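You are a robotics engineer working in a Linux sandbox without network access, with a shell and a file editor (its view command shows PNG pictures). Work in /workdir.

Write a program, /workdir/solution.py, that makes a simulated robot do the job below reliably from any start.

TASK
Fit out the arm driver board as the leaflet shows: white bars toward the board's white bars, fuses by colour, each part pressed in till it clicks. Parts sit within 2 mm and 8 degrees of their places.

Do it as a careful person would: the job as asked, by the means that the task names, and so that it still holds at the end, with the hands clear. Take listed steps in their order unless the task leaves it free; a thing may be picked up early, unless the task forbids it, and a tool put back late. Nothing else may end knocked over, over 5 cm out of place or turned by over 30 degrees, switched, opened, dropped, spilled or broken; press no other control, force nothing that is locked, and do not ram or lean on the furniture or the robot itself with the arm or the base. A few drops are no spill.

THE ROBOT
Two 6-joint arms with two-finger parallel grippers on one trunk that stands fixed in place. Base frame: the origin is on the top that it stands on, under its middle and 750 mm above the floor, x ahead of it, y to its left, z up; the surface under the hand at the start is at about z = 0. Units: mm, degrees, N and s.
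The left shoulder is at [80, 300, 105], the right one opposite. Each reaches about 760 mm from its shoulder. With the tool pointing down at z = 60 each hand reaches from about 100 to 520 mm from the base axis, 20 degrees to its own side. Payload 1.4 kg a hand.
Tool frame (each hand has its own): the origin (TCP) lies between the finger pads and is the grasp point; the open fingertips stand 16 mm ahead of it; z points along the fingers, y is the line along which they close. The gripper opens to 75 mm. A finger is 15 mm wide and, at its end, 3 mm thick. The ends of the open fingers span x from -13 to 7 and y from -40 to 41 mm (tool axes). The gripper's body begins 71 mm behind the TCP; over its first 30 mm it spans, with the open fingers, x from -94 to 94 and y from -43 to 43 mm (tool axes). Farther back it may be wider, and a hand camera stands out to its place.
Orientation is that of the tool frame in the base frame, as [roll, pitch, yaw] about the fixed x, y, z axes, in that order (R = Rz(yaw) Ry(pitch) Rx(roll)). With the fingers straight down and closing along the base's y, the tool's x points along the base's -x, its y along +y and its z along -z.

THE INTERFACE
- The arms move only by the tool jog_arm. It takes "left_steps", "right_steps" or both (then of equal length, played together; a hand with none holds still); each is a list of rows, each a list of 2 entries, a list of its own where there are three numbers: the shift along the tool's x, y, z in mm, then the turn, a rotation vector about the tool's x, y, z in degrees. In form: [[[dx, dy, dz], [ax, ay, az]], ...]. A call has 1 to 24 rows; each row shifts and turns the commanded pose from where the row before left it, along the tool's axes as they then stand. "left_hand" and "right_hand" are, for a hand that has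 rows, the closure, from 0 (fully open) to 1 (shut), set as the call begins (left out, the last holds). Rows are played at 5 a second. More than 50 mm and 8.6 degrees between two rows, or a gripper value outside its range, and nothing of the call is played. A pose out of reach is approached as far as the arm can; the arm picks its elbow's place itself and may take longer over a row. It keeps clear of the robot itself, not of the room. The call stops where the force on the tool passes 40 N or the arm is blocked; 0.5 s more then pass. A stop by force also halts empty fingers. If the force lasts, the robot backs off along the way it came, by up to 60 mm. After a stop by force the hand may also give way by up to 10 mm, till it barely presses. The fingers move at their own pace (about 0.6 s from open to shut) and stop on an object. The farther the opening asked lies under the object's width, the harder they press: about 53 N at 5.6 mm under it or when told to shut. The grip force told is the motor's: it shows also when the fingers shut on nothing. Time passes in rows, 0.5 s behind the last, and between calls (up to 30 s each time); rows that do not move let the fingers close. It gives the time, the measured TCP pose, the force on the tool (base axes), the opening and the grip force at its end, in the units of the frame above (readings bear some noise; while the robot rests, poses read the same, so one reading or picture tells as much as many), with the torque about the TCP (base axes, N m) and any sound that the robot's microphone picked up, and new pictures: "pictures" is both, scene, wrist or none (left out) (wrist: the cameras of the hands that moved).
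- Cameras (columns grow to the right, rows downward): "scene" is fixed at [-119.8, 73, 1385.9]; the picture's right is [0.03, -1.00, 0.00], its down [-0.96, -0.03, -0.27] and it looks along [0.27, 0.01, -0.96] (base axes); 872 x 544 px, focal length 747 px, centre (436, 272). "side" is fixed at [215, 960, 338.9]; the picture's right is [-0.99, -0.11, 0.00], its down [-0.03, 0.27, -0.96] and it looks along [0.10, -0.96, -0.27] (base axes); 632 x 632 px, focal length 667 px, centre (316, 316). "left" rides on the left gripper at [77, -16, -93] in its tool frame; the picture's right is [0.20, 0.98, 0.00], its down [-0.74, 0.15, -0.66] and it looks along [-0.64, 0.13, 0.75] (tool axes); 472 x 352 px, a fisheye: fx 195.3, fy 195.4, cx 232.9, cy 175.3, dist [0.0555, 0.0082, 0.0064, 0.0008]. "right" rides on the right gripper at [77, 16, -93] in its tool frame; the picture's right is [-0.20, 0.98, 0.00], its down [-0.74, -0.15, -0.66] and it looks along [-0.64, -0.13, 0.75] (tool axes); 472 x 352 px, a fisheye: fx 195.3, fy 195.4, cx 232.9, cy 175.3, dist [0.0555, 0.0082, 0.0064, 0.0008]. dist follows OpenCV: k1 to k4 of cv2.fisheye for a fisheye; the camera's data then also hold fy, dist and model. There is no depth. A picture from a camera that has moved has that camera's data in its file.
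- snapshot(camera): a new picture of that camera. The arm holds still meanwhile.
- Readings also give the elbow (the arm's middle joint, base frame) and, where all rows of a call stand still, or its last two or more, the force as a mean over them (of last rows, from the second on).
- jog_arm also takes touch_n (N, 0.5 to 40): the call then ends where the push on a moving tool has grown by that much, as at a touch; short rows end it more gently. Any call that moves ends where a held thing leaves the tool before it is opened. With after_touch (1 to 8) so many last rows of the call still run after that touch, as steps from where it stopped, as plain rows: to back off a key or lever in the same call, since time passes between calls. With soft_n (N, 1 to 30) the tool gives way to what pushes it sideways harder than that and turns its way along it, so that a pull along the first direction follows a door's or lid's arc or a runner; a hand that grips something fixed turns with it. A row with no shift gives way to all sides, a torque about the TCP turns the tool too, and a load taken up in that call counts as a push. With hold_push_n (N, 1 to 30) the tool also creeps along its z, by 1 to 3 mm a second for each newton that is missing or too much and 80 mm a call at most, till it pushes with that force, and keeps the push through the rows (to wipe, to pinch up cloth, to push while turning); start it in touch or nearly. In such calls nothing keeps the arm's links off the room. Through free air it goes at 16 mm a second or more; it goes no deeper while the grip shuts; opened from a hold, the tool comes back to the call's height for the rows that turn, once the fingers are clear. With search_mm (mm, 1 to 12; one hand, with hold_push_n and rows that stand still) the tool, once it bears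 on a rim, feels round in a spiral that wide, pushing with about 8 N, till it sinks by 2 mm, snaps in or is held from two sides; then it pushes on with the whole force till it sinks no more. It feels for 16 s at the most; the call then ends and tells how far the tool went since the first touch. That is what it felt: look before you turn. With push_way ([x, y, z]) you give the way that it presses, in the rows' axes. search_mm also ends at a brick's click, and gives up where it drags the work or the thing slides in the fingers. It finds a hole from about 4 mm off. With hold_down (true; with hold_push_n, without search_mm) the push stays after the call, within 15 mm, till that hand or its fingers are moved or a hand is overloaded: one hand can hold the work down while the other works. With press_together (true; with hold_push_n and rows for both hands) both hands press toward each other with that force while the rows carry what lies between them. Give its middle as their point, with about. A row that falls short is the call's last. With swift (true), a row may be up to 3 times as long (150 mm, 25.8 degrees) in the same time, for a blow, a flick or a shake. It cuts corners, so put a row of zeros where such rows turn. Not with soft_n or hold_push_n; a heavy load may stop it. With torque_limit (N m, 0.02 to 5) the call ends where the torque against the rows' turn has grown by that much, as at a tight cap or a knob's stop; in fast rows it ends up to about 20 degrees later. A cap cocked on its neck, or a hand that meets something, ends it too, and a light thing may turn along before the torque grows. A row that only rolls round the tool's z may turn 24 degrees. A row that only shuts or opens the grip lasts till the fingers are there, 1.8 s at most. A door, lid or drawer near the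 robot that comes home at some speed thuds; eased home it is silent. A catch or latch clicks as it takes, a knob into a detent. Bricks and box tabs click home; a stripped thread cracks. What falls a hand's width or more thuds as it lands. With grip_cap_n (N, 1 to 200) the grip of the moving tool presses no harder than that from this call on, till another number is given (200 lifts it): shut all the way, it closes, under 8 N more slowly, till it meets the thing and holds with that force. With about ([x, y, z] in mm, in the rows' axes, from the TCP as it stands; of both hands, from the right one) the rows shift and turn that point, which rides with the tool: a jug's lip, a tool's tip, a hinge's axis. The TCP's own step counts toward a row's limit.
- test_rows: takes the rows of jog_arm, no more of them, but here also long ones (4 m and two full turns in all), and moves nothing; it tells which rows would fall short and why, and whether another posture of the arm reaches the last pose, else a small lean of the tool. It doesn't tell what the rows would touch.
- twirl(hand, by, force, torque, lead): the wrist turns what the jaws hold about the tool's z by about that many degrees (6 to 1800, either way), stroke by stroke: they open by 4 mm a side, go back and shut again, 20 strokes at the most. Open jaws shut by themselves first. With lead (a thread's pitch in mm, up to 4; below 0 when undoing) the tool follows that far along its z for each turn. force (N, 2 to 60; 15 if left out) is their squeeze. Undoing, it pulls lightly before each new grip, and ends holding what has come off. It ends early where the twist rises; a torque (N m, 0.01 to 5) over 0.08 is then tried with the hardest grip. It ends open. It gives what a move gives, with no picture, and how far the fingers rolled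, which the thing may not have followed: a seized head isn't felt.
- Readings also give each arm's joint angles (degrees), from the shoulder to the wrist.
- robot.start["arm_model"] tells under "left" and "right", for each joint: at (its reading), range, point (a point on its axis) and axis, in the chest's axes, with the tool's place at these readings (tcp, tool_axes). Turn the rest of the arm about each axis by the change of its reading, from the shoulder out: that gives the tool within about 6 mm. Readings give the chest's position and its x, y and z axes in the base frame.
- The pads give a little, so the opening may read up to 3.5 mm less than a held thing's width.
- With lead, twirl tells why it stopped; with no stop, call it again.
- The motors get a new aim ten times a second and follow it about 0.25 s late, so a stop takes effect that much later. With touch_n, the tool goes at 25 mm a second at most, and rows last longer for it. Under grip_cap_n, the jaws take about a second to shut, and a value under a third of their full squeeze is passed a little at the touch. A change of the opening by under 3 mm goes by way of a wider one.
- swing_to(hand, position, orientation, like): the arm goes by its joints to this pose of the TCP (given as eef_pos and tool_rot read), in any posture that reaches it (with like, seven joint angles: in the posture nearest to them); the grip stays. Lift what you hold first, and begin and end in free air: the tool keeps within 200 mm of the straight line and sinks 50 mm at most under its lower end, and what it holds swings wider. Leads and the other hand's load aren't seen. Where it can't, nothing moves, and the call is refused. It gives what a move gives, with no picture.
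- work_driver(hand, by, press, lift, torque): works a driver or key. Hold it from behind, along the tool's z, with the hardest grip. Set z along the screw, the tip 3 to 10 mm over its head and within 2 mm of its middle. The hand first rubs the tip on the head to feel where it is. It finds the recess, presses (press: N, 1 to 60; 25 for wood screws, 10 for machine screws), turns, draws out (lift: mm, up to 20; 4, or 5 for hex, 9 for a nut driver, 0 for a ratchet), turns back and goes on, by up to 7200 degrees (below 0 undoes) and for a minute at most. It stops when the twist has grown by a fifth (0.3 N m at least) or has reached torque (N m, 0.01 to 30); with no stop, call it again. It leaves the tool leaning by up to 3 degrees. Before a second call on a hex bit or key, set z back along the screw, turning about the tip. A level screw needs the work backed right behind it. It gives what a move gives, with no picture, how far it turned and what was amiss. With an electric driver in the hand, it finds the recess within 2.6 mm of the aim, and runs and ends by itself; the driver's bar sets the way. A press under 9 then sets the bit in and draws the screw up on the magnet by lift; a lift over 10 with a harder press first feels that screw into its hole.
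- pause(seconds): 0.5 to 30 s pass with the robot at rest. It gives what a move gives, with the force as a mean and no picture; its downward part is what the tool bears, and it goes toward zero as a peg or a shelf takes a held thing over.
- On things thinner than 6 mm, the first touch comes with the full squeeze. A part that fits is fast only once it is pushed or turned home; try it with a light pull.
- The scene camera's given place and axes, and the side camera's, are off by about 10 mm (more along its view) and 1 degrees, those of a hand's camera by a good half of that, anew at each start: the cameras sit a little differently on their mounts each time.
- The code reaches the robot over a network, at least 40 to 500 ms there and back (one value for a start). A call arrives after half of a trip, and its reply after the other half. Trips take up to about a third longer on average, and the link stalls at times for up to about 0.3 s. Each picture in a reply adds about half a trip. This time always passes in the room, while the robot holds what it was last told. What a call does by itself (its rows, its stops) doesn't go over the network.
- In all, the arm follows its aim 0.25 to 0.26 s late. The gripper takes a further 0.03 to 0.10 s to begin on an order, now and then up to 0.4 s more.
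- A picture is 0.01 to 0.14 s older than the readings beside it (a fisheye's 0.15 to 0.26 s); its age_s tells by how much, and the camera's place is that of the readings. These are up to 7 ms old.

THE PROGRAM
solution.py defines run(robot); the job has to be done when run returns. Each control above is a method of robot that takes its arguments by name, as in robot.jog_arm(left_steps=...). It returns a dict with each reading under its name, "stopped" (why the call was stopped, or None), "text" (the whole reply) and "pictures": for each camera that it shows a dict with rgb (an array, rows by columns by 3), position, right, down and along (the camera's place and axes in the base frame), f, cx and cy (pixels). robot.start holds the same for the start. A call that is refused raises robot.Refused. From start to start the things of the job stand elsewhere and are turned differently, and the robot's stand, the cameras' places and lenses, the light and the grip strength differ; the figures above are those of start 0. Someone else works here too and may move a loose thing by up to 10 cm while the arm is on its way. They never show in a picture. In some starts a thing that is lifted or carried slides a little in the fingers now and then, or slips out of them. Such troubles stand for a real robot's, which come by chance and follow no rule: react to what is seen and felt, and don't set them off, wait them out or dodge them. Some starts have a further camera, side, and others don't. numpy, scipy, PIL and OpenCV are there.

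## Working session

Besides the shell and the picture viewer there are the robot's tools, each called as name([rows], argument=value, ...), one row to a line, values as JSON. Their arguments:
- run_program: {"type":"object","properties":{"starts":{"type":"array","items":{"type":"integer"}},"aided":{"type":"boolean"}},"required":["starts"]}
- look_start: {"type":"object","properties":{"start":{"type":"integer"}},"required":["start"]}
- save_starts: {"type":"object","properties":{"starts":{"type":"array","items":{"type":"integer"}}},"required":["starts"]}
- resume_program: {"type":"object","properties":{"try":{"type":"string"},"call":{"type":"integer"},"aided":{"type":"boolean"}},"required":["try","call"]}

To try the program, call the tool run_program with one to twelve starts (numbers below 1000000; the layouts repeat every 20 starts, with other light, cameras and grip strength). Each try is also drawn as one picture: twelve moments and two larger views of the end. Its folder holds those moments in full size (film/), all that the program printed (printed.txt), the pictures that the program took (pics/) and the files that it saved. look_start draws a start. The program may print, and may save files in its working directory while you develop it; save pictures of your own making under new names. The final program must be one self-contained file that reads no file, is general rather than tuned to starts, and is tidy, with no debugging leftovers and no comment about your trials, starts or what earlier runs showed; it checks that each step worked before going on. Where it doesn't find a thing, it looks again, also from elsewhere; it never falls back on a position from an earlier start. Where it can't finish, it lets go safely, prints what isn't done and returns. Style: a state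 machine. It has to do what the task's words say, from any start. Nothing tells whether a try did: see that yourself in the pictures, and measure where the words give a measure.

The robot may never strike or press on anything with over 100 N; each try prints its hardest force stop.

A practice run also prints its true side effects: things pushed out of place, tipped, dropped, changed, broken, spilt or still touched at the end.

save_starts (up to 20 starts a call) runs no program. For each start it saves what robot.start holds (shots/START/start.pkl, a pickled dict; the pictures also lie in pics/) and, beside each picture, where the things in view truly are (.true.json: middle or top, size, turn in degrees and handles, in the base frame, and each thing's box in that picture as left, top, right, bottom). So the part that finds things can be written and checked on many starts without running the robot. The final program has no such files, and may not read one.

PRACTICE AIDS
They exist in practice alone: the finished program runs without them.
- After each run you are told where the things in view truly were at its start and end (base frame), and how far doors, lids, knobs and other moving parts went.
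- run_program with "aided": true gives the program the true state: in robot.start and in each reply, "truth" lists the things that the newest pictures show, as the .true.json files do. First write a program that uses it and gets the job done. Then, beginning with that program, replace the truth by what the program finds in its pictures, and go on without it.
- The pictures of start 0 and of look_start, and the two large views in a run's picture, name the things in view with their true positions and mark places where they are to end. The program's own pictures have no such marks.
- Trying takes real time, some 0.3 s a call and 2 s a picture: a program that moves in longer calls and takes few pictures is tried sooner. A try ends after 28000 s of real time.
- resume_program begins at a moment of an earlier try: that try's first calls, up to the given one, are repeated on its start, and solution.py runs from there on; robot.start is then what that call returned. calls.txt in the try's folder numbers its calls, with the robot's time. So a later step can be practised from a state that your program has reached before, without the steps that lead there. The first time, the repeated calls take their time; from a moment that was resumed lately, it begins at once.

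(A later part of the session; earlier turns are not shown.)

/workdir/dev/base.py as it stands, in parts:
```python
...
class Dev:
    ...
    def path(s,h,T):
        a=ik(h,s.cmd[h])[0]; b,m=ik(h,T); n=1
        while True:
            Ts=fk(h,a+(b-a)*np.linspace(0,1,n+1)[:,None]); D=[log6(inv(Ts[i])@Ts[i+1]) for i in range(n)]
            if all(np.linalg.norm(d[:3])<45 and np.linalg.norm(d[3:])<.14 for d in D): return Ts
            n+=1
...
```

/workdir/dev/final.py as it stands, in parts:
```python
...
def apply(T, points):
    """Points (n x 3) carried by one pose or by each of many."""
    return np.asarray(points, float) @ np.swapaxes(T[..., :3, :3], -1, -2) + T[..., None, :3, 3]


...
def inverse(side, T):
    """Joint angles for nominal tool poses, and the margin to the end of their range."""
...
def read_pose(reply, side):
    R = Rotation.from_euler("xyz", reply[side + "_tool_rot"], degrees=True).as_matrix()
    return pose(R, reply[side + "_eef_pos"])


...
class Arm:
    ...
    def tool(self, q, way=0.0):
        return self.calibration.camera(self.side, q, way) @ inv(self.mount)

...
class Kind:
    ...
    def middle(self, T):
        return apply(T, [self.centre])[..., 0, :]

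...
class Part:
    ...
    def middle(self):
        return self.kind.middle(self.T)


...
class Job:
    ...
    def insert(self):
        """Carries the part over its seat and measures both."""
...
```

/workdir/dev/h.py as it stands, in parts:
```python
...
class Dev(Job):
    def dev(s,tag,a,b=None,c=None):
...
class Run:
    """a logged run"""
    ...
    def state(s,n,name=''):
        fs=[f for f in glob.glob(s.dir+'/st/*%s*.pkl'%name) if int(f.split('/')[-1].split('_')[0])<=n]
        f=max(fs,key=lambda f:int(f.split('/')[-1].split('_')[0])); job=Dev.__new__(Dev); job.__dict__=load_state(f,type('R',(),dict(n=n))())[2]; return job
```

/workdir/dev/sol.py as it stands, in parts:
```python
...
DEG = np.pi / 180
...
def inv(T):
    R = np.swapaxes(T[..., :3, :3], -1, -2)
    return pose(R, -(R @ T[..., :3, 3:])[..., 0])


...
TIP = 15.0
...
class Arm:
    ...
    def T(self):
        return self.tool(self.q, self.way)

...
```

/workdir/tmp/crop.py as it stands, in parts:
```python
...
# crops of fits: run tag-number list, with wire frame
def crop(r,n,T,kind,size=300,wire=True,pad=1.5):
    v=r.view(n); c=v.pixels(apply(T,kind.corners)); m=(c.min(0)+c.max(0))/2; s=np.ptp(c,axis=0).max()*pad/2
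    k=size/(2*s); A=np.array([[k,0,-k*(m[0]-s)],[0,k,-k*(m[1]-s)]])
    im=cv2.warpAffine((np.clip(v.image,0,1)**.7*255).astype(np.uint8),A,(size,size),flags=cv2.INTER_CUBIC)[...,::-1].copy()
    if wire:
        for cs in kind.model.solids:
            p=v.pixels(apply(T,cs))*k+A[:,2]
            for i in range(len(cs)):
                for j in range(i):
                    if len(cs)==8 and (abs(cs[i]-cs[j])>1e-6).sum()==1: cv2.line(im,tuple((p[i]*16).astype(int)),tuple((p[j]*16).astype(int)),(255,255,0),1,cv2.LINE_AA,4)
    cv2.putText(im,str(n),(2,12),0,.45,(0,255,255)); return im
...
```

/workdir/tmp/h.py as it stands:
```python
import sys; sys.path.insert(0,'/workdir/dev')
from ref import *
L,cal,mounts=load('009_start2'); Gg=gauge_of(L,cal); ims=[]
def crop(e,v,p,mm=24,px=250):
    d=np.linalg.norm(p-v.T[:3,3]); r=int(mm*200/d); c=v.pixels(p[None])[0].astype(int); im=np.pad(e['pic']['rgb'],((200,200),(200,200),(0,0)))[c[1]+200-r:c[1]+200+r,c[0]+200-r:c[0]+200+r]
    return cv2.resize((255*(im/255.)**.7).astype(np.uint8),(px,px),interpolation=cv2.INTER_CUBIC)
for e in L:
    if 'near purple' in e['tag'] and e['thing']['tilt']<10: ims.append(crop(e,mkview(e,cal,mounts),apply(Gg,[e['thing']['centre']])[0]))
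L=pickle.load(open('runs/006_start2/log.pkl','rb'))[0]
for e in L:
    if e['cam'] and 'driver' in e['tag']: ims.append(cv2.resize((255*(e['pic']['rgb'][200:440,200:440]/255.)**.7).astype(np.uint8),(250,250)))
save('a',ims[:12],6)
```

View /workdir/tmp/s.png

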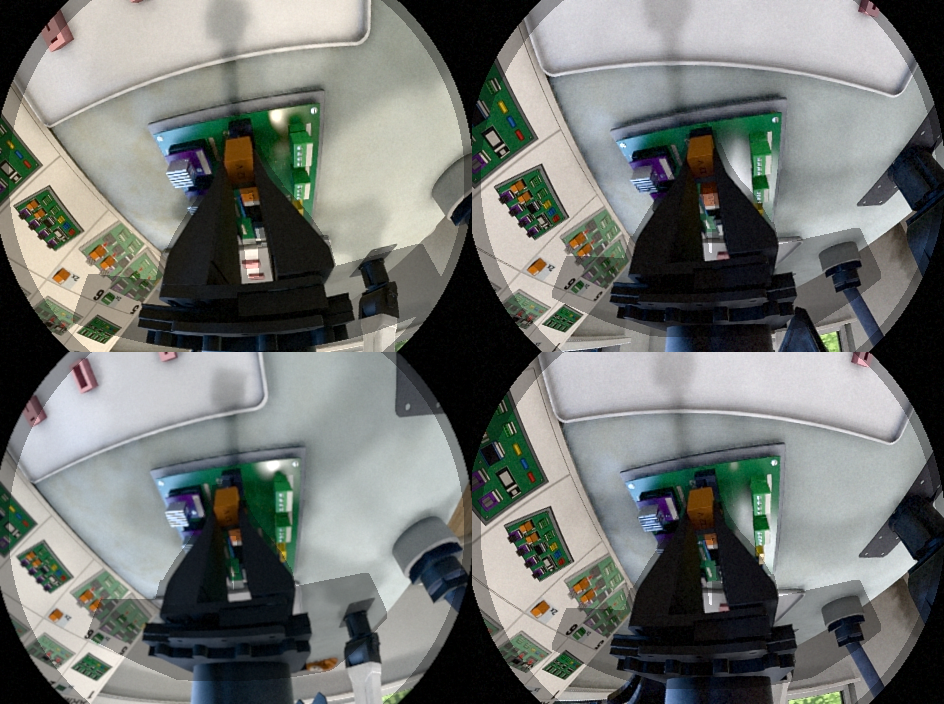

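```bash
cd /workdir; awk '/^\[20[0-9] /{p=1} /^\[34[0-9] /{p=0} p' runs/023_start32/dev.txt | grep -v 'trim\|twins\|measure [yb]'| cut -c1-150 | sed 's/ cpu.*M\]/]/' | head -120
```

```text
[200 609s] align driver
   200 board d[-0.69  0.27  0.18  0.24 -0.05 -0.66] ag 0.70 ex 7106 sup 0.48 merit 11595
   201 pinned d[-0.05  1.08 -1.71  0.09  1.02  0.59] ag 0.81 ex 11532 sup 0.67 merit 22728
   201 held d[-0.42 -1.97  1.47 -2.61  0.78 -0.16] ag 0.69 ex 478 sup 0.64 merit 957
   201 offset [ 0.2   0.51 13.79 -2.22  1.24  0.54]
[203 615s] press driver
   203 aim [-0. -0.] left [ 0.03 -0.21 -0.77]
   ! 204 heard : snap
   204 push offset [ 1.8   0.03 -3.5  -3.36 -0.13 -0.28] force [-0.1, 0.6, 19.4]
[205 622s] release driver
   207 pinned d[ 1.65 -1.4   0.04 -0.29 -0.37  0.64] ag 0.68 ex 7826 sup 0.50 merit 13739
   208 pinned d[ 0.19  1.37 -1.25  0.1   0.93  0.58] ag 0.80 ex 11253 sup 0.67 merit 22135
   208 seated d[-0.8  -0.16  0.8  -1.42  1.57  1.36] ag 0.77 ex 603 sup 0.66 merit 1095
      reverse merit 95
[208 627s] choose driver
[208 627s] locate red fuse
   measure red fuse [ 221.16 -219.31    4.9 ] sup 0.79 merit 787 col 0.53 tilt 88 rivals 0
[212 642s] decide red fuse
   plan 7.4 hand[211.  74. 314.] | r w18 g12 c1.5 p[ 0. 13.  6.] z[ 0.  -0.9  0.5] | l w4 g7 c0.7 p[-4.  0. 27.] z[ 0.3  0.  -1. ]
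[212 642s] hover red fuse
   214 hover d[ 0.64 -0.1   1.27  0.42 -1.62  0.2 ] ag 0.12 ex 86 sup 0.11 merit -94
   ** 214 it seems to have moved
[214 667s] locate red fuse
   measure red fuse [ 230.94 -221.73    6.2 ] sup 0.77 merit 647 col 0.60 tilt 94 rivals 1
   measure red fuse [ 225.08 -222.01    5.59] sup 0.61 merit 599 col 0.42 tilt 87 rivals 7
   measure red fuse [ 224.21 -221.78    6.06] sup 0.65 merit 645 col 0.35 tilt 88 rivals 0
[218 686s] decide red fuse
   plan 7.1 hand[159.  23. 299.] | r w18 g12 c1.2 p[ 0. 13.  6.] z[ 0.  -0.9  0.5] | l w4 g7 c0.7 p[-4.  0. 27.] z[ 0.3  0.  -1. ]
[218 686s] hover red fuse
   220 hover d[ 0.57 -0.17  1.09  1.86 -0.24 -1.27] ag 0.24 ex 110 sup 0.19 merit -11
[220 706s] pick red fuse
   ! 222 right hand out of reach, approached as far as the arm can : row 2 (row 2: the arm would meet the robot's body; short by 8.0 mm and 1.0 degree
   ** 222 pick: out of reach
[222 709s] recover red fuse
[226 716s] choose red fuse
[226 716s] locate red fuse
   measure red fuse [ 223.56 -221.99    6.38] sup 0.79 merit 1029 col 0.67 tilt 91 rivals 0
[228 724s] decide red fuse
   plan 7.7 hand[227. 129. 235.] | r w18 g12 c2.4 p[ 0. 14.  5.] z[ 0.  -1.   0.3] | l w4 g7 c0.7 p[-4.  0. 27.] z[ 0.3  0.  -1. ]
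[228 724s] hover red fuse
   229 hover d[ 0.24 -0.37  2.52  3.8   0.38 -0.23] ag 0.65 ex 287 sup 0.45 merit 389
[229 730s] pick red fuse
   232 at d[-1.34  0.11 -1.4  -0.25 -0.69 -0.44]
   233 grip gap 18.1 of 18.4
   234 held d[-0.32 -1.05 -0.12 -5.76  0.87  1.  ] ag 0.76 ex 321 sup 0.32 merit 312
[234 739s] route red fuse
   plan 6.2 hand[237. 122. 181.] | r w18 g0 c0.0 p[ 0. 16.  8.] z[-0.  -1.   0.2] | l w4 g7 c0.7 p[ 4.  0. 27.] z[-0.3  0.  -1. ]
[234 739s] hand_over red fuse
   235 held d[ 0.09 -0.51  0.05 -4.43 -0.25  0.08] ag 0.77 ex 263 sup 0.61 merit 548 | slid d[ 0.01  0.06  0.23  5.55 -0.68 -0.14] ex 274
   236 offered d[ 3.2   4.27 -1.4   2.06 -2.43 -0.3 ] ag 0.48 ex 251 sup 0.32 merit 244
   237 offered d[ 0.17 -0.59  0.57  0.57  0.11  1.59] ag 0.18 ex 127 sup 0.20 merit 46
   246 at d[ 2.81  1.81 -3.64 -0.95  1.02 -0.83]
   ** 246 the fingers did not get to their place
[249 772s] route red fuse
   plan 6.5 hand[247. 102. 152.] | r w18 g0 c0.0 p[ 0. 16.  9.] z[-0.  -1.   0.1] | l w4 g7 c0.7 p[ 4.  0. 27.] z[-0.3  0.  -1. ]
[249 772s] hand_over red fuse
   251 held d[-0.01  0.28 -0.19  1.51 -0.26  0.02] ag 0.75 ex 222 sup 0.65 merit 517 | slid d[ 0.18  1.25 -0.83  3.52 -0.41  0.29] ex 237
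   252 offered d[ 3.93  3.27 -2.91  2.21 -1.78 -0.93] ag 0.47 ex 219 sup 0.32 merit 209
   253 offered d[0.17 1.26 0.12 2.86 0.23 0.03] ag 0.20 ex 121 sup 0.16 merit 15
   263 at d[ 1.53 -2.16 -1.24 -1.69  0.8   1.3 ]
   264 grip gap 0.0 of 4.5
   ** 264 the fingers stopped at 0.0 mm, not at 4.5 mm
[267 821s] route red fuse
   plan 6.6 hand[251. 102. 184.] | r w18 g0 c0.0 p[ 1. 16.  9.] z[-0.  -1.   0.1] | l w4 g7 c0.7 p[ 4.  0. 27.] z[-0.3  0.  -1. ]
[267 821s] hand_over red fuse
   269 held d[ 0.15  0.39 -0.28 -1.   -0.09 -0.53] ag 0.80 ex 419 sup 0.62 merit 685
   270 offered d[ 3.36  2.61 -2.88  1.41 -0.48 -0.28] ag 0.34 ex 214 sup 0.26 merit 176
   271 offered d[-0.   -0.66  0.61  0.58  1.06  1.37] ag 0.34 ex 186 sup 0.25 merit 135
   276 at d[ 1.09 -0.54 -2.33 -0.96  0.53  0.13]
   277 grip gap 0.0 of 4.5
   ** 277 the fingers stopped at 0.0 mm, not at 4.5 mm
[280 861s] route red fuse
   plan 6.6 hand[180.  77. 194.] | r w18 g0 c0.0 p[ 0. 15.  9.] z[-0.  -1.   0.1] | l w4 g7 c0.7 p[-4.  0. 27.] z[ 0.3  0.  -1. ]
[280 861s] hand_over red fuse
   282 held d[ 0.32 -0.68  0.26 -1.13 -0.72  0.69] ag 0.46 ex 295 sup 0.33 merit 291 | slid d[-0.69 -3.41  2.42 -1.58 -0.11  0.28] ex 310
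   284 offered d[-0.76  2.74  0.59  2.67  0.58 -0.6 ] ag 0.66 ex 261 sup 0.59 merit 442
   285 offered d[-0.14  0.29  0.29 -0.52  0.37 -0.46] ag 0.47 ex 165 sup 0.45 merit 240
   291 at d[ 0.56 -0.53 -2.39 -1.11  0.24  0.75]
   292 grip gap 0.0 of 4.5
   ** 292 the fingers stopped at 0.0 mm, not at 4.5 mm
[295 910s] route red fuse
   plan 6.6 hand[219.  99. 152.] | r w18 g0 c0.0 p[ 0. 16.  9.] z[-0.  -1.   0.1] | l w4 g7 c0.7 p[ 4.  0. 27.] z[-0.3  0.  -1. ]
[295 910s] hand_over red fuse
   298 held d[-0.36  0.75 -0.54  2.92  0.23 -0.39] ag 0.75 ex 240 sup 0.70 merit 625 | slid d[ 0.44  3.04 -2.25  3.78 -0.44  0.22] ex 252
   299 offered d[ 3.7   2.96 -2.04  3.02 -1.57 -0.47] ag 0.58 ex 249 sup 0.35 merit 260
   300 offered d[ 0.78  0.68 -0.26  0.3  -0.35 -1.08] ag 0.62 ex 241 sup 0.31 merit 225
   305 at d[ 1.61 -0.35 -2.18  0.55  0.42 -0.38]
   306 grip gap 0.0 of 4.5
   ** 306 the fingers stopped at 0.0 mm, not at 4.5 mm
[309 958s] route red fuse
   plan 6.7 hand[176.  62. 195.] | r w18 g0 c0.0 p[ 0. 15.  9.] z[-0.  -1.   0.1] | l w4 g7 c0.7 p[ 4.  0. 27.] z[-0.3  0.  -1. ]
[309 958s] hand_over red fuse
   311 held d[ 0.1   0.86 -0.44  1.79  0.05 -0.29] ag 0.83 ex 365 sup 0.65 merit 666 | slid d[ 0.37  2.34 -2.01  1.96 -0.    0.02] ex 388
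   312 offered d[ 3.3   2.53 -1.99  0.23 -1.31 -1.79] ag 0.46 ex 275 sup 0.41 merit 320
   313 offered d[ 1.51 -2.04 -0.63 -4.51 -1.63 -1.42] ag 0.43 ex 219 sup 0.39 merit 250
   320 at d[ 1.58  1.83 -2.46  4.08 -1.29  0.11]
   321 grip gap 0.0 of 4.5
   ** 321 the fingers stopped at 0.0 mm, not at 4.5 mm
[324 1006s] route red fuse
   plan 6.5 hand[272. 162. 178.] | r w18 g0 c0.0 p[ 0. 15.  9.] z[-0.  -1.   0.2] | l w4 g7 c0.7 p[ 4.  0. 27.] z[-0.3  0.  -1. ]
[324 1006s] hand_over red fuse
   326 held d[-0.03 -0.1   0.25 -1.11  0.24 -0.28] ag 0.73 ex 183 sup 0.60 merit 442 | slid d[-0.31 -1.87  1.82  3.78  0.22 -0.53] ex 216
   327 offered d[ 2.09  1.12 -1.5  -0.73  0.72  0.05] ag 0.49 ex 240 sup 0.34 merit 242
   328 offered d[-0.32  1.12  0.61 -0.02  1.96 -0.1 ] ag 0.35 ex 173 sup 0.26 merit 130
   330 at d[-0.25  0.53 -0.85  0.17  1.92  0.02]
   331 grip gap 0.0 of 4.5
   ** 331 the fingers stopped at 0.0 mm, not at 4.5 mm
[334 1043s] route red fuse
   plan 6.4 hand[247. 153. 240.] | r w18 g0 c0.0 p[ 0. 15.  9.] z[-0.  -1.   0.1] | l w4 g7 c0.7 p[ 4.  0. 27.] z[-0.3  0.  -1. ]
[334 1043s] hand_over red fuse
   336 held d[-0.29  0.22 -0.25 -1.15  0.04  0.06] ag 0.61 ex 71 sup 0.48 merit 216 | slid d[  0.39   2.44  -2.8  -14.64  -0.62   0.25] ex 93
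   337 offered d[ 2.12  1.46 -2.14 -1.66 -0.09 -0.62] ag 0.15 ex 122 sup 0.20 merit 47
   338 offered d[ 1.74  0.15 -1.78  0.6  -0.43 -0.97] ag 0.50 ex 207 sup 0.40 merit 242
   344 at d[ 0.23  1.42 -1.32 -1.18  0.96  1.14]
   345 grip gap 0.0 of 4.5
   ** 345 the fingers stopped at 0.0 mm, not at 4.5 mm
```

```bash
cd /workdir; export OMP_NUM_THREADS=1 OPENBLAS_NUM_THREADS=1; sed -i 's/def crop(r,n,T,kind,size=300,wire=True,pad=1.5)/def crop(r,n,T,kind,size=300,wire=True,pad=float(os.environ.get("PAD",1.5)))/' tmp/crop.py; PAD=2.6 python3 tmp/crop.py 023_start32 269,270,271,299,300,285
```

```text
(no output)
```

View /workdir/tmp/s.png

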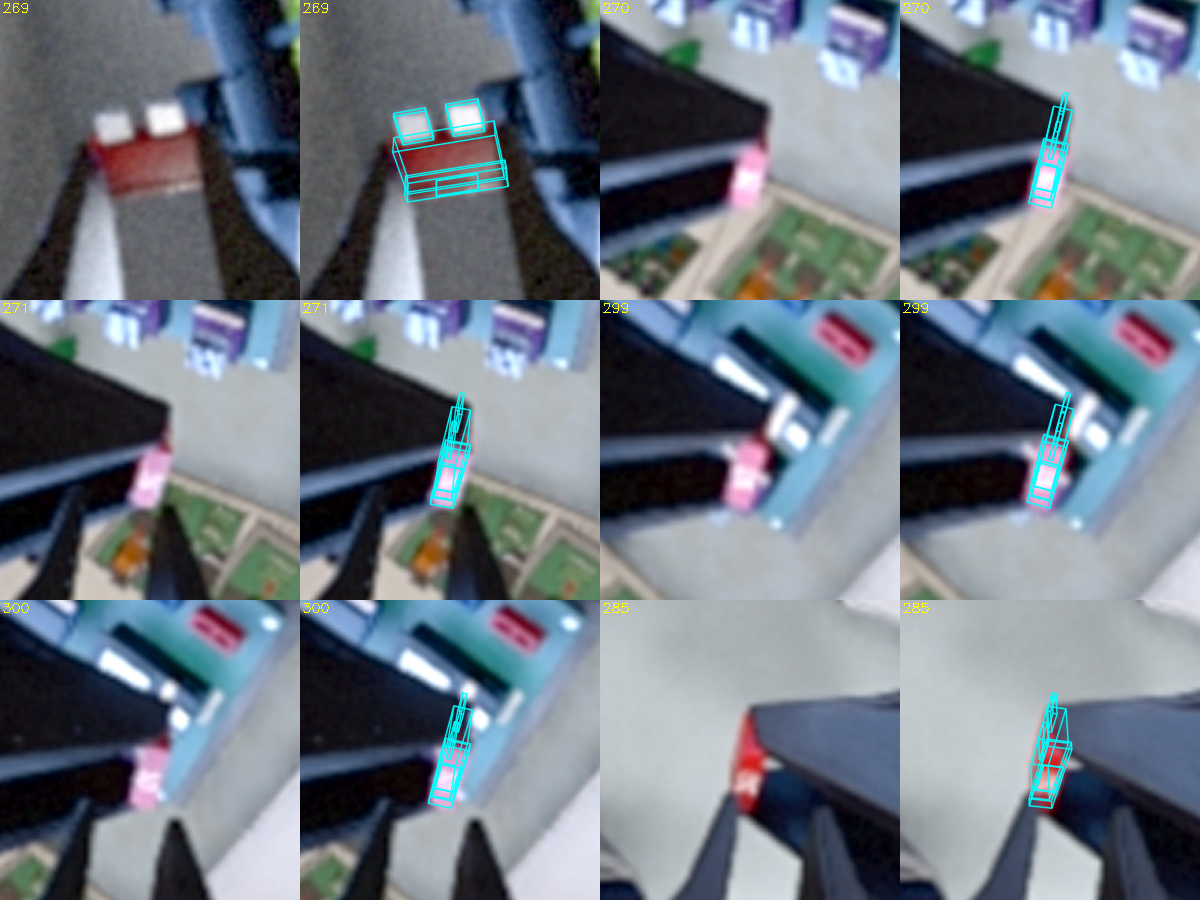

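```bash
cd /workdir; export OMP_NUM_THREADS=1 OPENBLAS_NUM_THREADS=1; cat > tmp/r5.py <<'E'
import sys; sys.path.insert(0,'dev')
from h import *
for name in sys.argv[1:]:
    R=Run(name); txt=open(R.dir+'/dev.txt').read().splitlines()
    for i,f in enumerate(R.F):
        if f[1]=='offered' and R.F[i-1][1]=='offered':
            k=KINDS[f[2]]; v=R.VN[f[0]]; tr=[t for t in v['truth'] if f[2] in t['name']]
            if not tr: print(name,f[0],'no truth'); continue
            tr=min((np.array(t['middle']) for t in tr),key=lambda m:np.linalg.norm(m-k.middle(f[3])))
            g=k.middle(R.F[i-1][4]); t=k.middle(f[3]); s=t-v['T'][:3,3]; s/=np.linalg.norm(s)
            res=[l.strip() for l in txt if l.strip().split()[0].isdigit() and f[0]<int(l.split()[0])<f[0]+14 and ' grip ' in l][:1]
            print(name[4:],f[0],f[2][:6],v['side'][0],'at',tr.round(),'giver err',(g-tr).round(1),'taker err',(t-tr).round(1),'along %.1f'%((t-tr)@s),'tool',(v['tool'][:3,:3].T@(t-tr)).round(1),res and res[0][9:])
E
python3 tmp/r5.py 023_start32 023_start35 023_start22 023_start24 023_start20 | cut -c1-200
```

```text
Traceback (most recent call last):
  File "/workdir/tmp/r5.py", line 9, in <module>
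    tr=min((np.array(t['middle']) for t in tr),key=lambda m:np.linalg.norm(m-k.middle(f[3])))
  File "/workdir/tmp/r5.py", line 9, in <genexpr>
    tr=min((np.array(t['middle']) for t in tr),key=lambda m:np.linalg.norm(m-k.middle(f[3])))
                     ~^^^^^^^^^^
KeyError: 'middle'
```

```bash
cd /workdir; export OMP_NUM_THREADS=1 OPENBLAS_NUM_THREADS=1; python3 -c "
import sys; sys.path.insert(0,'dev')
from h import *
R=Run('023_start32'); print([t for t in R.VN[271]['truth'] if 'red f' in str(t)])"
```

```text
[{'name': 'red fuse', 'centre': [243.0, 105.0, 201.0], 'size': [19.0, 5.0, 19.0], 'yaw': -8.0, 'tilt': 21, 'foot_top_z': [190.0, 212.0]}]
```

```bash
cd /workdir; export OMP_NUM_THREADS=1 OPENBLAS_NUM_THREADS=1; sed -i "s/t\['middle'\]/t['centre']/" tmp/r5.py; python3 tmp/r5.py 023_start32 023_start35 023_start22 023_start24 023_start20 | cut -c1-200
```

```text
start32 184 driver r at [ 241. -178.  234.] giver err [ 9.7 -1.3 -1.5] taker err [10.1 -0.4 -4.1] along 10.8 tool [-5.9 -2.3  8.9] gap 16.8 of 16.8
start32 237 red fu l at [226. 124. 184.] giver err [8.4 0.6 2.1] taker err [ 5.8 -3.1  1.9] along 3.6 tool [-5.4 -3.9  1.8] []
start32 253 red fu l at [236. 101. 153.] giver err [9.2 1.3 4.5] taker err [ 5.1 -2.8  2.8] along 2.4 tool [-5.7 -3.   0.1] gap 0.0 of 4.5
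start32 271 red fu l at [243. 105. 201.] giver err [9.2 0.9 4.8] taker err [ 5.6 -0.9  2.8] along 2.9 tool [-6.3 -0.8 -0. ] gap 0.0 of 4.5
start32 285 red fu l at [168.  80. 198.] giver err [8.7 0.1 1.2] taker err [ 9.6 -1.5  3.5] along -3.7 tool [8.9 5.2 0.4] gap 0.0 of 4.5
start32 300 red fu l at [209. 100. 154.] giver err [9.2 0.9 2.3] taker err [ 5.7 -3.5  1.5] along 3.5 tool [-4.7 -4.5  2.2] gap 0.0 of 4.5
start32 313 red fu l at [166.  66. 211.] giver err [9.8 1.  3.9] taker err [ 5.6 -1.6  2.4] along 2.8 tool [-5.6 -2.6  0.6] gap 0.0 of 4.5
start32 328 red fu l at [260. 163. 182.] giver err [ 9.5 -0.4  2.8] taker err [ 7.2 -2.7  2. ] along 5.5 tool [-7.2 -2.2  2.7] gap 0.0 of 4.5
start32 338 red fu l at [237. 155. 247.] giver err [9.5 0.  5.5] taker err [ 7.2 -3.2  1.4] along 6.5 tool [-5.9 -2.7  4.7] gap 0.0 of 4.5
start32 411 blue f l at [172. 123. 224.] giver err [8.4 0.5 2.6] taker err [ 4.5 -3.   0.9] along 4.3 tool [-4.5 -1.7  2.7] gap 0.0 of 4.5
start32 427 blue f l at [168. 104. 215.] giver err [8.2 1.2 2.7] taker err [10.   0.4  4.2] along -5.1 tool [10.3  3.4 -0. ] gap 4.2 of 4.5
start32 487 yellow l at [225. 129. 250.] giver err [ 9.9 -0.8 -2.5] taker err [10.5 -2.7  0.3] along 2.0 tool [7.6 4.8 6.1] []
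start32 501 yellow l at [298.  89. 215.] giver err [ 8.1 -0.8 -1.3] taker err [ 8.5 -3.1  0.3] along 5.8 tool [-5.8 -5.4  4.3] gap 4.4 of 4.5
start32 545 red fu r at [ 207. -126.  167.] giver err [ 5.7 -2.5 -1.5] taker err [ 8.8 -0.9 -0.2] along -1.7 tool [ 7.8 -3.7  1.9] gap 4.4 of 4.5
start32 654 relay l at [272. 172. 227.] giver err [ 9.4 -2.1  2.9] taker err [ 8.2 -3.7  1.5] along 7.3 tool [-6.8 -3.1  5.3] gap 15.1 of 15.5
start35 243 red fu l at [177.  73. 294.] giver err [-3.   2.9  0. ] taker err [-3.6  1.6  0.7] along -3.8 tool [ 2.8  0.4 -2.9] []
start35 255 red fu l at [259. 113. 234.] giver err [-2.6  3.   1. ] taker err [-4.3  2.3 -0.2] along -3.7 tool [ 3.1  2.4 -3. ] gap 0.0 of 4.5
start35 267 red fu l at [193.  98. 175.] giver err [-3.6  3.7  2.4] taker err [-5.2  2.   1.1] along -4.5 tool [ 3.9  2.4 -3.4] []
start35 282 red fu l at [193.  95. 250.] giver err [-4.2  3.3  1.9] taker err [-5.5  2.5  0.5] along -5.5 tool [ 4.3  0.9 -4.1] gap 0.0 of 4.5
start35 295 red fu l at [186.  88. 248.] giver err [-2.4  2.7  0.7] taker err [-4.1  2.  -1.1] along -2.9 tool [ 3.   2.8 -2.2] gap 0.0 of 4.5
start35 308 red fu l at [207. 100. 211.] giver err [-3.3  2.3  1.8] taker err [-4.5  2.6  0.8] along -4.5 tool [ 3.2  1.7 -3.8] gap 4.2 of 4.5
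start35 346 blue f l at [242. 111. 169.] giver err [-4.9  2.3 -0.8] taker err [-4.1  2.7 -1.2] along -0.4 tool [-2.3 -4.4 -1.2] gap 4.4 of 4.5
start35 422 yellow l at [262.  91. 218.] giver err [-4.8  2.7 -0.8] taker err [-3.5  1.5  0.7] along -1.3 tool [-2.1 -2.2 -2.4] gap 4.4 of 4.5
start35 514 relay l at [266. 132. 252.] giver err [-3.8  3.6 -0.6] taker err [-4.6  3.8 -0.8] along -4.1 tool [ 0.8 -4.7 -3.7] gap 22.1 of 22.5
start35 547 relay l at [274.  39. 174.] giver err [-4.8  2.9 -0.1] taker err [-5.4  2.7 -0.1] along -2.8 tool [ 3.4  4.5 -2.2] gap 15.1 of 15.5
start22 176 driver r at [158. -77. 232.] giver err [ 3.3 -1.   2.8] taker err [ 3.3 -1.1 -1.3] along -0.9 tool [3.1 1.8 0.8] gap 16.5 of 16.8
start22 246 red fu l at [254.  97. 165.] giver err [-3.1  2.2 -2.4] taker err [-2.3 -0.5  0.3] along 0.5 tool [-2.2 -0.7 -0.5] gap 4.4 of 4.5
start22 297 blue f l at [166.  93. 263.] giver err [-1.4 -3.1 -2.2] taker err [-1.5 -3.5  0.2] along 3.2 tool [-2.6  2.1  1.8] []
start22 315 blue f l at [159.  80. 186.] giver err [-1.8 -1.7  1.1] taker err [-2.2 -2.4  2.3] along 0.6 tool [-2.4  3.  -1.2] gap 4.2 of 4.5
start22 368 yellow r at [ 286. -189.  257.] giver err [ 1.6 -0.2  0. ] taker err [1.8 1.3 0.8] along 1.4 tool [-1.6  1.4  1. ] gap 4.4 of 4.5
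start24 284 red fu r at [ 238. -118.  224.] giver err [ 0.2 -2.2 -1.1] taker err [2.8 0.2 1.3] along -1.0 tool [ 2.5 -1.7  0.1] gap 4.2 of 4.5
start24 338 blue f r at [235. -91. 206.] giver err [ 0.2 -2.4 -0.1] taker err [ 2.8 -0.6  2.8] along 0.1 tool [-3.2  1.9 -1.5] gap 4.5 of 4.5
start24 395 yellow r at [ 195. -123.  158.] giver err [ 0.6 -0.8 -0.9] taker err [2.2 1.1 1.7] along -0.5 tool [ 0.9 -2.8 -0.5] gap 4.2 of 4.5
start24 509 relay r at [ 255. -138.  194.] giver err [-0.1 -2.2 -0.8] taker err [ 2.1 -1.7  1.1] along -2.0 tool [ 2.9 -0.3 -0.6] gap 15.1 of 15.5
start20 182 red fu l at [228. 134. 227.] giver err [-3.1  2.1 -1.7] taker err [-2.   1.7 -0.3] along -1.1 tool [-0.8 -2.  -1.5] []
start20 200 red fu l at [270.  52. 198.] giver err [-2.9  3.4 -4.3] taker err [-4.3  1.1 -1.3] along 1.1 tool [-3.6 -2.8 -0.4] gap 4.2 of 4.5
start20 269 blue f l at [245. 159. 161.] giver err [-7.5  0.3 -2.8] taker err [-3.5 -1.3 -0.8] along 1.5 tool [-3.7 -1.  -0.4] gap 4.2 of 4.5
start20 310 yellow l at [233.  91. 199.] giver err [-5.3 -2.2 -0.7] taker err [-7.4 -0.9 -4. ] along -2.8 tool [8.3 1.2 1. ] gap 4.2 of 4.5
start20 368 plug l at [203.  19. 138.] giver err [-4.8 -0.2  0. ] taker err [-1.   1.7 -0.3] along -0.6 tool [ 0.  -1.9 -0.5] gap 13.0 of 13.5
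start20 434 relay l at [182.  61. 205.] giver err [-1.9  0.1  4.2] taker err [-0.9 -0.4  0.9] along -0.2 tool [-0.7  0.8 -0.8] gap 15.1 of 15.5
```

```bash
cd /workdir; export OMP_NUM_THREADS=1 OPENBLAS_NUM_THREADS=1; cat > tmp/r6.py <<'E'
import sys; sys.path.insert(0,'dev')
from h import *
R=Run(sys.argv[1]); a,b=map(int,sys.argv[2:4])
j=R.state(a+1,'route'); cal=j.calibration
f=[f for f in R.F if f[1]=='offered' and a<=f[0]<=b][-1]; T=f[3]
for n,name,k,r in R.trace:
    if a<=n<=b:
        out=[]
        for arm in j.arms:
            q=inverse(arm.side,read_pose(r,arm.side))[0]; t=arm.tool(q)
            out.append('%s tip %s F%s gap %.1f'%(arm.side[0],apply(inv(T)@t,[(0,0,TIP)])[0].round(1),np.round(r[arm.side+'_force']),r[arm.side+'_finger_gap']))
        print(n,[x[0] for x in k if 'steps' in x],*out, (inverse('left',read_pose(r,'left'))[0]/DEG).round(1))
E
python3 tmp/r6.py 023_start32 269 279;  python3 tmp/r6.py 023_start32 326 333; grep -h -A2 'grip gap 4' runs/02[23]_start*/dev.txt | grep held | cut -c1-130 | head -40
```

```text
269 ['r'] l tip [  39.6 -371.6   95.7] F[-2. -3. -4.] gap 10.9 r tip [-3.2 -1.5 12.5] F[ 1. -1. -2.] gap 18.1 [ 43.3  -9.6  13.  -21.4   1.7  -0.4]
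270 ['l'] l tip [21.   4.7 79. ] F[ 1.  1. -3.] gap 14.1 r tip [-3.1 -1.2 11.9] F[ 0.  0. -1.] gap 18.1 [-36.8 -28.6   6.6 -17.3  -4.8  30.6]
271 ['l'] l tip [ 7.5  7.1 35.1] F[-1. -1.  3.] gap 14.1 r tip [-3.  -1.3 12. ] F[ 0. -1. -1.] gap 18.1 [-37.2 -20.2   8.3 -18.7  -6.1  31.1]
272 ['l'] l tip [ 9.   3.5 33.5] F[-0.  1. -0.] gap 14.1 r tip [-2.9 -1.2 12.1] F[ 0. -0. -1.] gap 18.1 [-37.3 -20.    8.3 -17.8  -5.1  32.4]
273 ['l'] l tip [ 7.7  1.6 33.4] F[ 0. -1.  4.] gap 14.1 r tip [-2.9 -1.3 12.3] F[ 1. -1. -2.] gap 18.1 [-37.3 -19.9   8.3 -17.8  -4.5  32.5]
274 ['l'] l tip [ 2.7 -0.1 15.4] F[-2.  2.  0.] gap 14.1 r tip [-4.1 -0.7  2.8] F[ 1. -0. -1.] gap 18.1 [-37.3 -15.7   8.2 -17.6  -4.5  32.6]
275 ['l'] l tip [ 2.4 -0.1 13.9] F[-3.  1. -2.] gap 14.1 r tip [-4.3 -0.6  1.3] F[ 0. -1. -1.] gap 18.1 [-37.3 -15.3   8.1 -17.5  -4.6  32.6]
276 ['l'] l tip [ 2.6  0.1 13.8] F[-2.  2. -1.] gap 14.1 r tip [-4.3 -0.6  1.2] F[ 0. -0. -0.] gap 18.1 [-37.4 -15.3   8.1 -17.5  -4.6  32.7]
277 ['l'] l tip [ 1.5 -0.5 10.7] F[-2.  1. -2.] gap 0.0 r tip [-4.2 -0.9  3.6] F[ 0. -1.  0.] gap 18.1 [-37.3 -14.5   8.  -17.5  -4.7  32.6]
278 ['l'] l tip [ 3.2 -4.8 10.9] F[-2.  1. -2.] gap 10.9 r tip [-4.  -0.9  3.8] F[-0.  0. -1.] gap 18.1 [-37.1 -14.6   8.1 -16.7  -4.1  32.3]
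279 ['l'] l tip [12.8 -5.1 54.6] F[-2.  0. -4.] gap 10.9 r tip [-4.  -0.9  4. ] F[-0. -1. -1.] gap 18.1 [-35.5 -14.6  -2.   -6.5  -4.6  30.4]
326 ['r'] l tip [  39.  -321.2   56.6] F[-0. -0.  2.] gap 10.9 r tip [-4.  -2.1 12.4] F[0. 0. 2.] gap 18.1 [ 43.3  -9.6  13.5 -22.    1.9  -0.3]
327 ['l'] l tip [ 9.   1.6 82.6] F[3. 1. 4.] gap 13.7 r tip [-4.3 -2.1 12.6] F[-0.  1.  2.] gap 18.1 [-27.6 -37.8  16.6 -23.1  -1.4  22.9]
328 ['l'] l tip [ 5.1  0.3 37.4] F[2. 1. 3.] gap 13.7 r tip [-4.4 -2.  12.2] F[ 0. -0.  2.] gap 18.1 [-29.9 -28.7  17.8 -22.5   1.3  24.6]
329 ['l'] l tip [ 1.5 -0.5 13.9] F[-2.  2.  0.] gap 13.7 r tip [-4.8 -2.3  0.7] F[1. 0. 0.] gap 18.1 [-30.  -22.7  17.6 -22.3   1.5  24.7]
330 ['l'] l tip [ 1.3 -0.5 12.7] F[-3.  2.  0.] gap 13.7 r tip [-4.6 -2.3 -0.6] F[ 1. -0. -0.] gap 18.1 [-30.  -22.5  17.6 -22.4   1.4  24.7]
331 ['l'] l tip [ 0.8 -0.6 10.8] F[-1.  1. -2.] gap 0.0 r tip [-5.9 -2.2  2.8] F[-0.  0.  2.] gap 18.1 [-29.9 -21.9  17.4 -22.3   1.4  24.7]
332 ['l'] l tip [ 0.8 -5.2 10.5] F[-1.  1. -0.] gap 10.9 r tip [-6.  -2.   2.1] F[ 0. -0.  1.] gap 18.1 [-29.8 -21.9  17.5 -21.9   2.5  24.4]
333 ['l'] l tip [10.2 -3.6 55.4] F[ 1.  0. -4.] gap 10.9 r tip [-6.  -2.2  2.9] F[ 1. -0.  1.] gap 18.1 [-30.3 -22.7   7.9 -11.7   2.7  24.5]
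   223 held d[-1.94 -0.68 -0.74 -2.09  5.15 -1.22] ag 0.71 ex 117
   280 held d[-0.64 -0.22 -0.79  0.26 -0.44 -2.23] ag 0.69 ex 212
   335 held d[ 0.88 -0.38  2.01 -0.79 -1.02 -0.39] ag 0.68 ex 183
   239 held d[ 1.99  0.    1.3  -1.21 -3.41 -1.33] ag 0.60 ex 150 | slid d[ 1.67 -0.28  1.19  0.37 -0.25  0.68] ex 158
   295 held d[ 0.82 -0.11  0.38 -0.36 -0.58 -0.14] ag 0.64 ex 134
   360 held d[-2.43 -0.02 -0.44 -0.29  1.89  0.43] ag 0.44 ex 63 | slid d[-0.38  0.44 -1.88  0.08 -4.31 -0.2 ] ex 71
   252 held d[-2.2   0.22 -0.22 -1.25  1.39  1.25] ag 0.64 ex 222 | slid d[-1.53 -0.29  1.5   0.4  -0.41 -0.68] ex 236
   286 held d[-1.24  0.45  1.2   0.5   1.06  0.19] ag 0.60 ex 224 | slid d[-0.8  -0.18  0.76  0.06 -0.4  -0.22] ex 234
   337 held d[ 1.79  0.89  1.22  1.   -4.83 -1.03] ag 0.62 ex 169
   336 held d[ 0.02 -0.48  3.12  0.47  0.01  0.37] ag 0.73 ex 221 | slid d[ 1.08  0.14  0.94 -0.32 -0.27 -0.13] ex 234
   393 held d[ 2.27 -0.52  2.08  0.57 -3.07  1.49] ag 0.79 ex 224
   431 held d[ 0.43 -0.93  1.79 -1.05 -3.03  0.42] ag 0.61 ex 102 | slid d[ 2.54  0.45  3.67  0.43 -1.58 -0.01] ex 138
   311 held d[ 0.76 -0.44 -1.13 -0.67 -2.56  1.32] ag 0.81 ex 274
   378 held d[ 0.87 -0.86 -2.75 -2.09  0.42 -1.34] ag 0.71 ex 153
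   467 held d[ 1.13 -0.82 -0.58 -0.62 -2.45  2.7 ] ag 0.66 ex 199
   385 held d[-1.5  -0.11  1.11 -0.2   2.18  0.32] ag 0.71 ex 84
   439 held d[-0.96 -0.81 -0.07 -1.76  2.38 -0.08] ag 0.81 ex 130
   486 held d[ 0.83  0.21  0.7   0.83 -3.47 -0.61] ag 0.58 ex 1 | slid d[ 0.47 -0.13  0.69 -0.33 -3.44  0.4 ] ex 13
   268 held d[-0.61  1.23  0.89  1.31  1.4  -2.57] ag 0.72 ex 202
   318 held d[-1.48  0.66 -2.9   1.8   0.82 -1.2 ] ag 0.62 ex 126 | slid d[-1.57 -0.2  -2.06 -1.32  0.77  0.99] ex 134
   381 held d[ 0.67 -0.55 -0.37 -1.45 -0.99 -0.9 ] ag 0.69 ex 161
   212 held d[-1.32  0.56 -0.73  0.75  2.91  1.07] ag 0.78 ex 222 sup 0.70 merit 431
   275 held d[ 2.89 -1.65 -1.42 -4.2  -4.54  0.36] ag 0.75 ex 157 sup 0.73 merit 381
   317 held d[-3.3  -0.55 -0.18 -3.91  3.55 -2.04] ag 0.73 ex 185 sup 0.34 merit 188 | slid d[-1.39 -0.01 -1.41  2.8  -0.7   1.89]
   257 held d[-0.77 -0.36 -0.22 -0.08 -0.87  1.13] ag 0.72 ex 197 sup 0.66 merit 374
   324 held d[-0.02 -0.17 -2.25 -0.83 -0.74  0.84] ag 0.68 ex 197 sup 0.65 merit 353
   380 held d[-0.15  0.6   0.29  2.09 -0.38 -0.5 ] ag 0.52 ex 130 sup 0.46 merit 198
   294 held d[ 1.19 -1.37 -1.36 -2.38 -1.91 -1.04] ag 0.81 ex 179 sup 0.56 merit 294
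   349 held d[ 1.47 -0.48 -0.75 -0.15 -0.79 -1.35] ag 0.71 ex 120 sup 0.60 merit 256
   406 held d[ 2.69  0.1   0.7   0.05 -4.89 -0.18] ag 0.67 ex 134 sup 0.54 merit 247 | slid d[ 0.89 -0.13  0.83 -0.26 -1.09 -0.27]
   240 held d[ 1.84 -0.28  0.6   0.49 -0.8   0.98] ag 0.72 ex 229 sup 0.68 merit 426
   277 held d[ 0.14  0.33  0.59  0.08 -0.25  0.4 ] ag 0.43 ex 160 sup 0.54 merit 266
   330 held d[-3.06  0.24  0.19 -0.3   3.88  1.85] ag 0.72 ex 202 sup 0.71 merit 418 | slid d[-0.97 -0.22  0.74  0.05  0.54 -0.78]
   235 held d[-1.27  0.58 -0.42  0.63  2.56  2.2 ] ag 0.62 ex 159 sup 0.64 merit 312
   289 held d[-1.66  0.57 -0.44  0.43  0.89  2.17] ag 0.56 ex 199 sup 0.50 merit 283
   346 held d[ 1.2  -0.57  0.72 -2.13 -3.88  0.68] ag 0.61 ex 159 sup 0.67 merit 358
   290 held d[ 0.43  0.6   0.96  0.77 -1.75  1.24] ag 0.84 ex 166 sup 0.72 merit 368
   327 held d[-2.27  0.42  1.39  1.63  0.61 -0.03] ag 0.58 ex 119 sup 0.63 merit 270
   377 held d[-1.12 -0.07  0.9   0.62  0.4   0.  ] ag 0.70 ex 168 sup 0.60 merit 305
   439 held d[ 0.15 -0.26 -1.52  0.76  4.22  0.4 ] ag 0.69 ex 184 sup 0.62 merit 329 | slid d[ 1.94  0.31 -3.06 -0.64  0.57  0.21]
```

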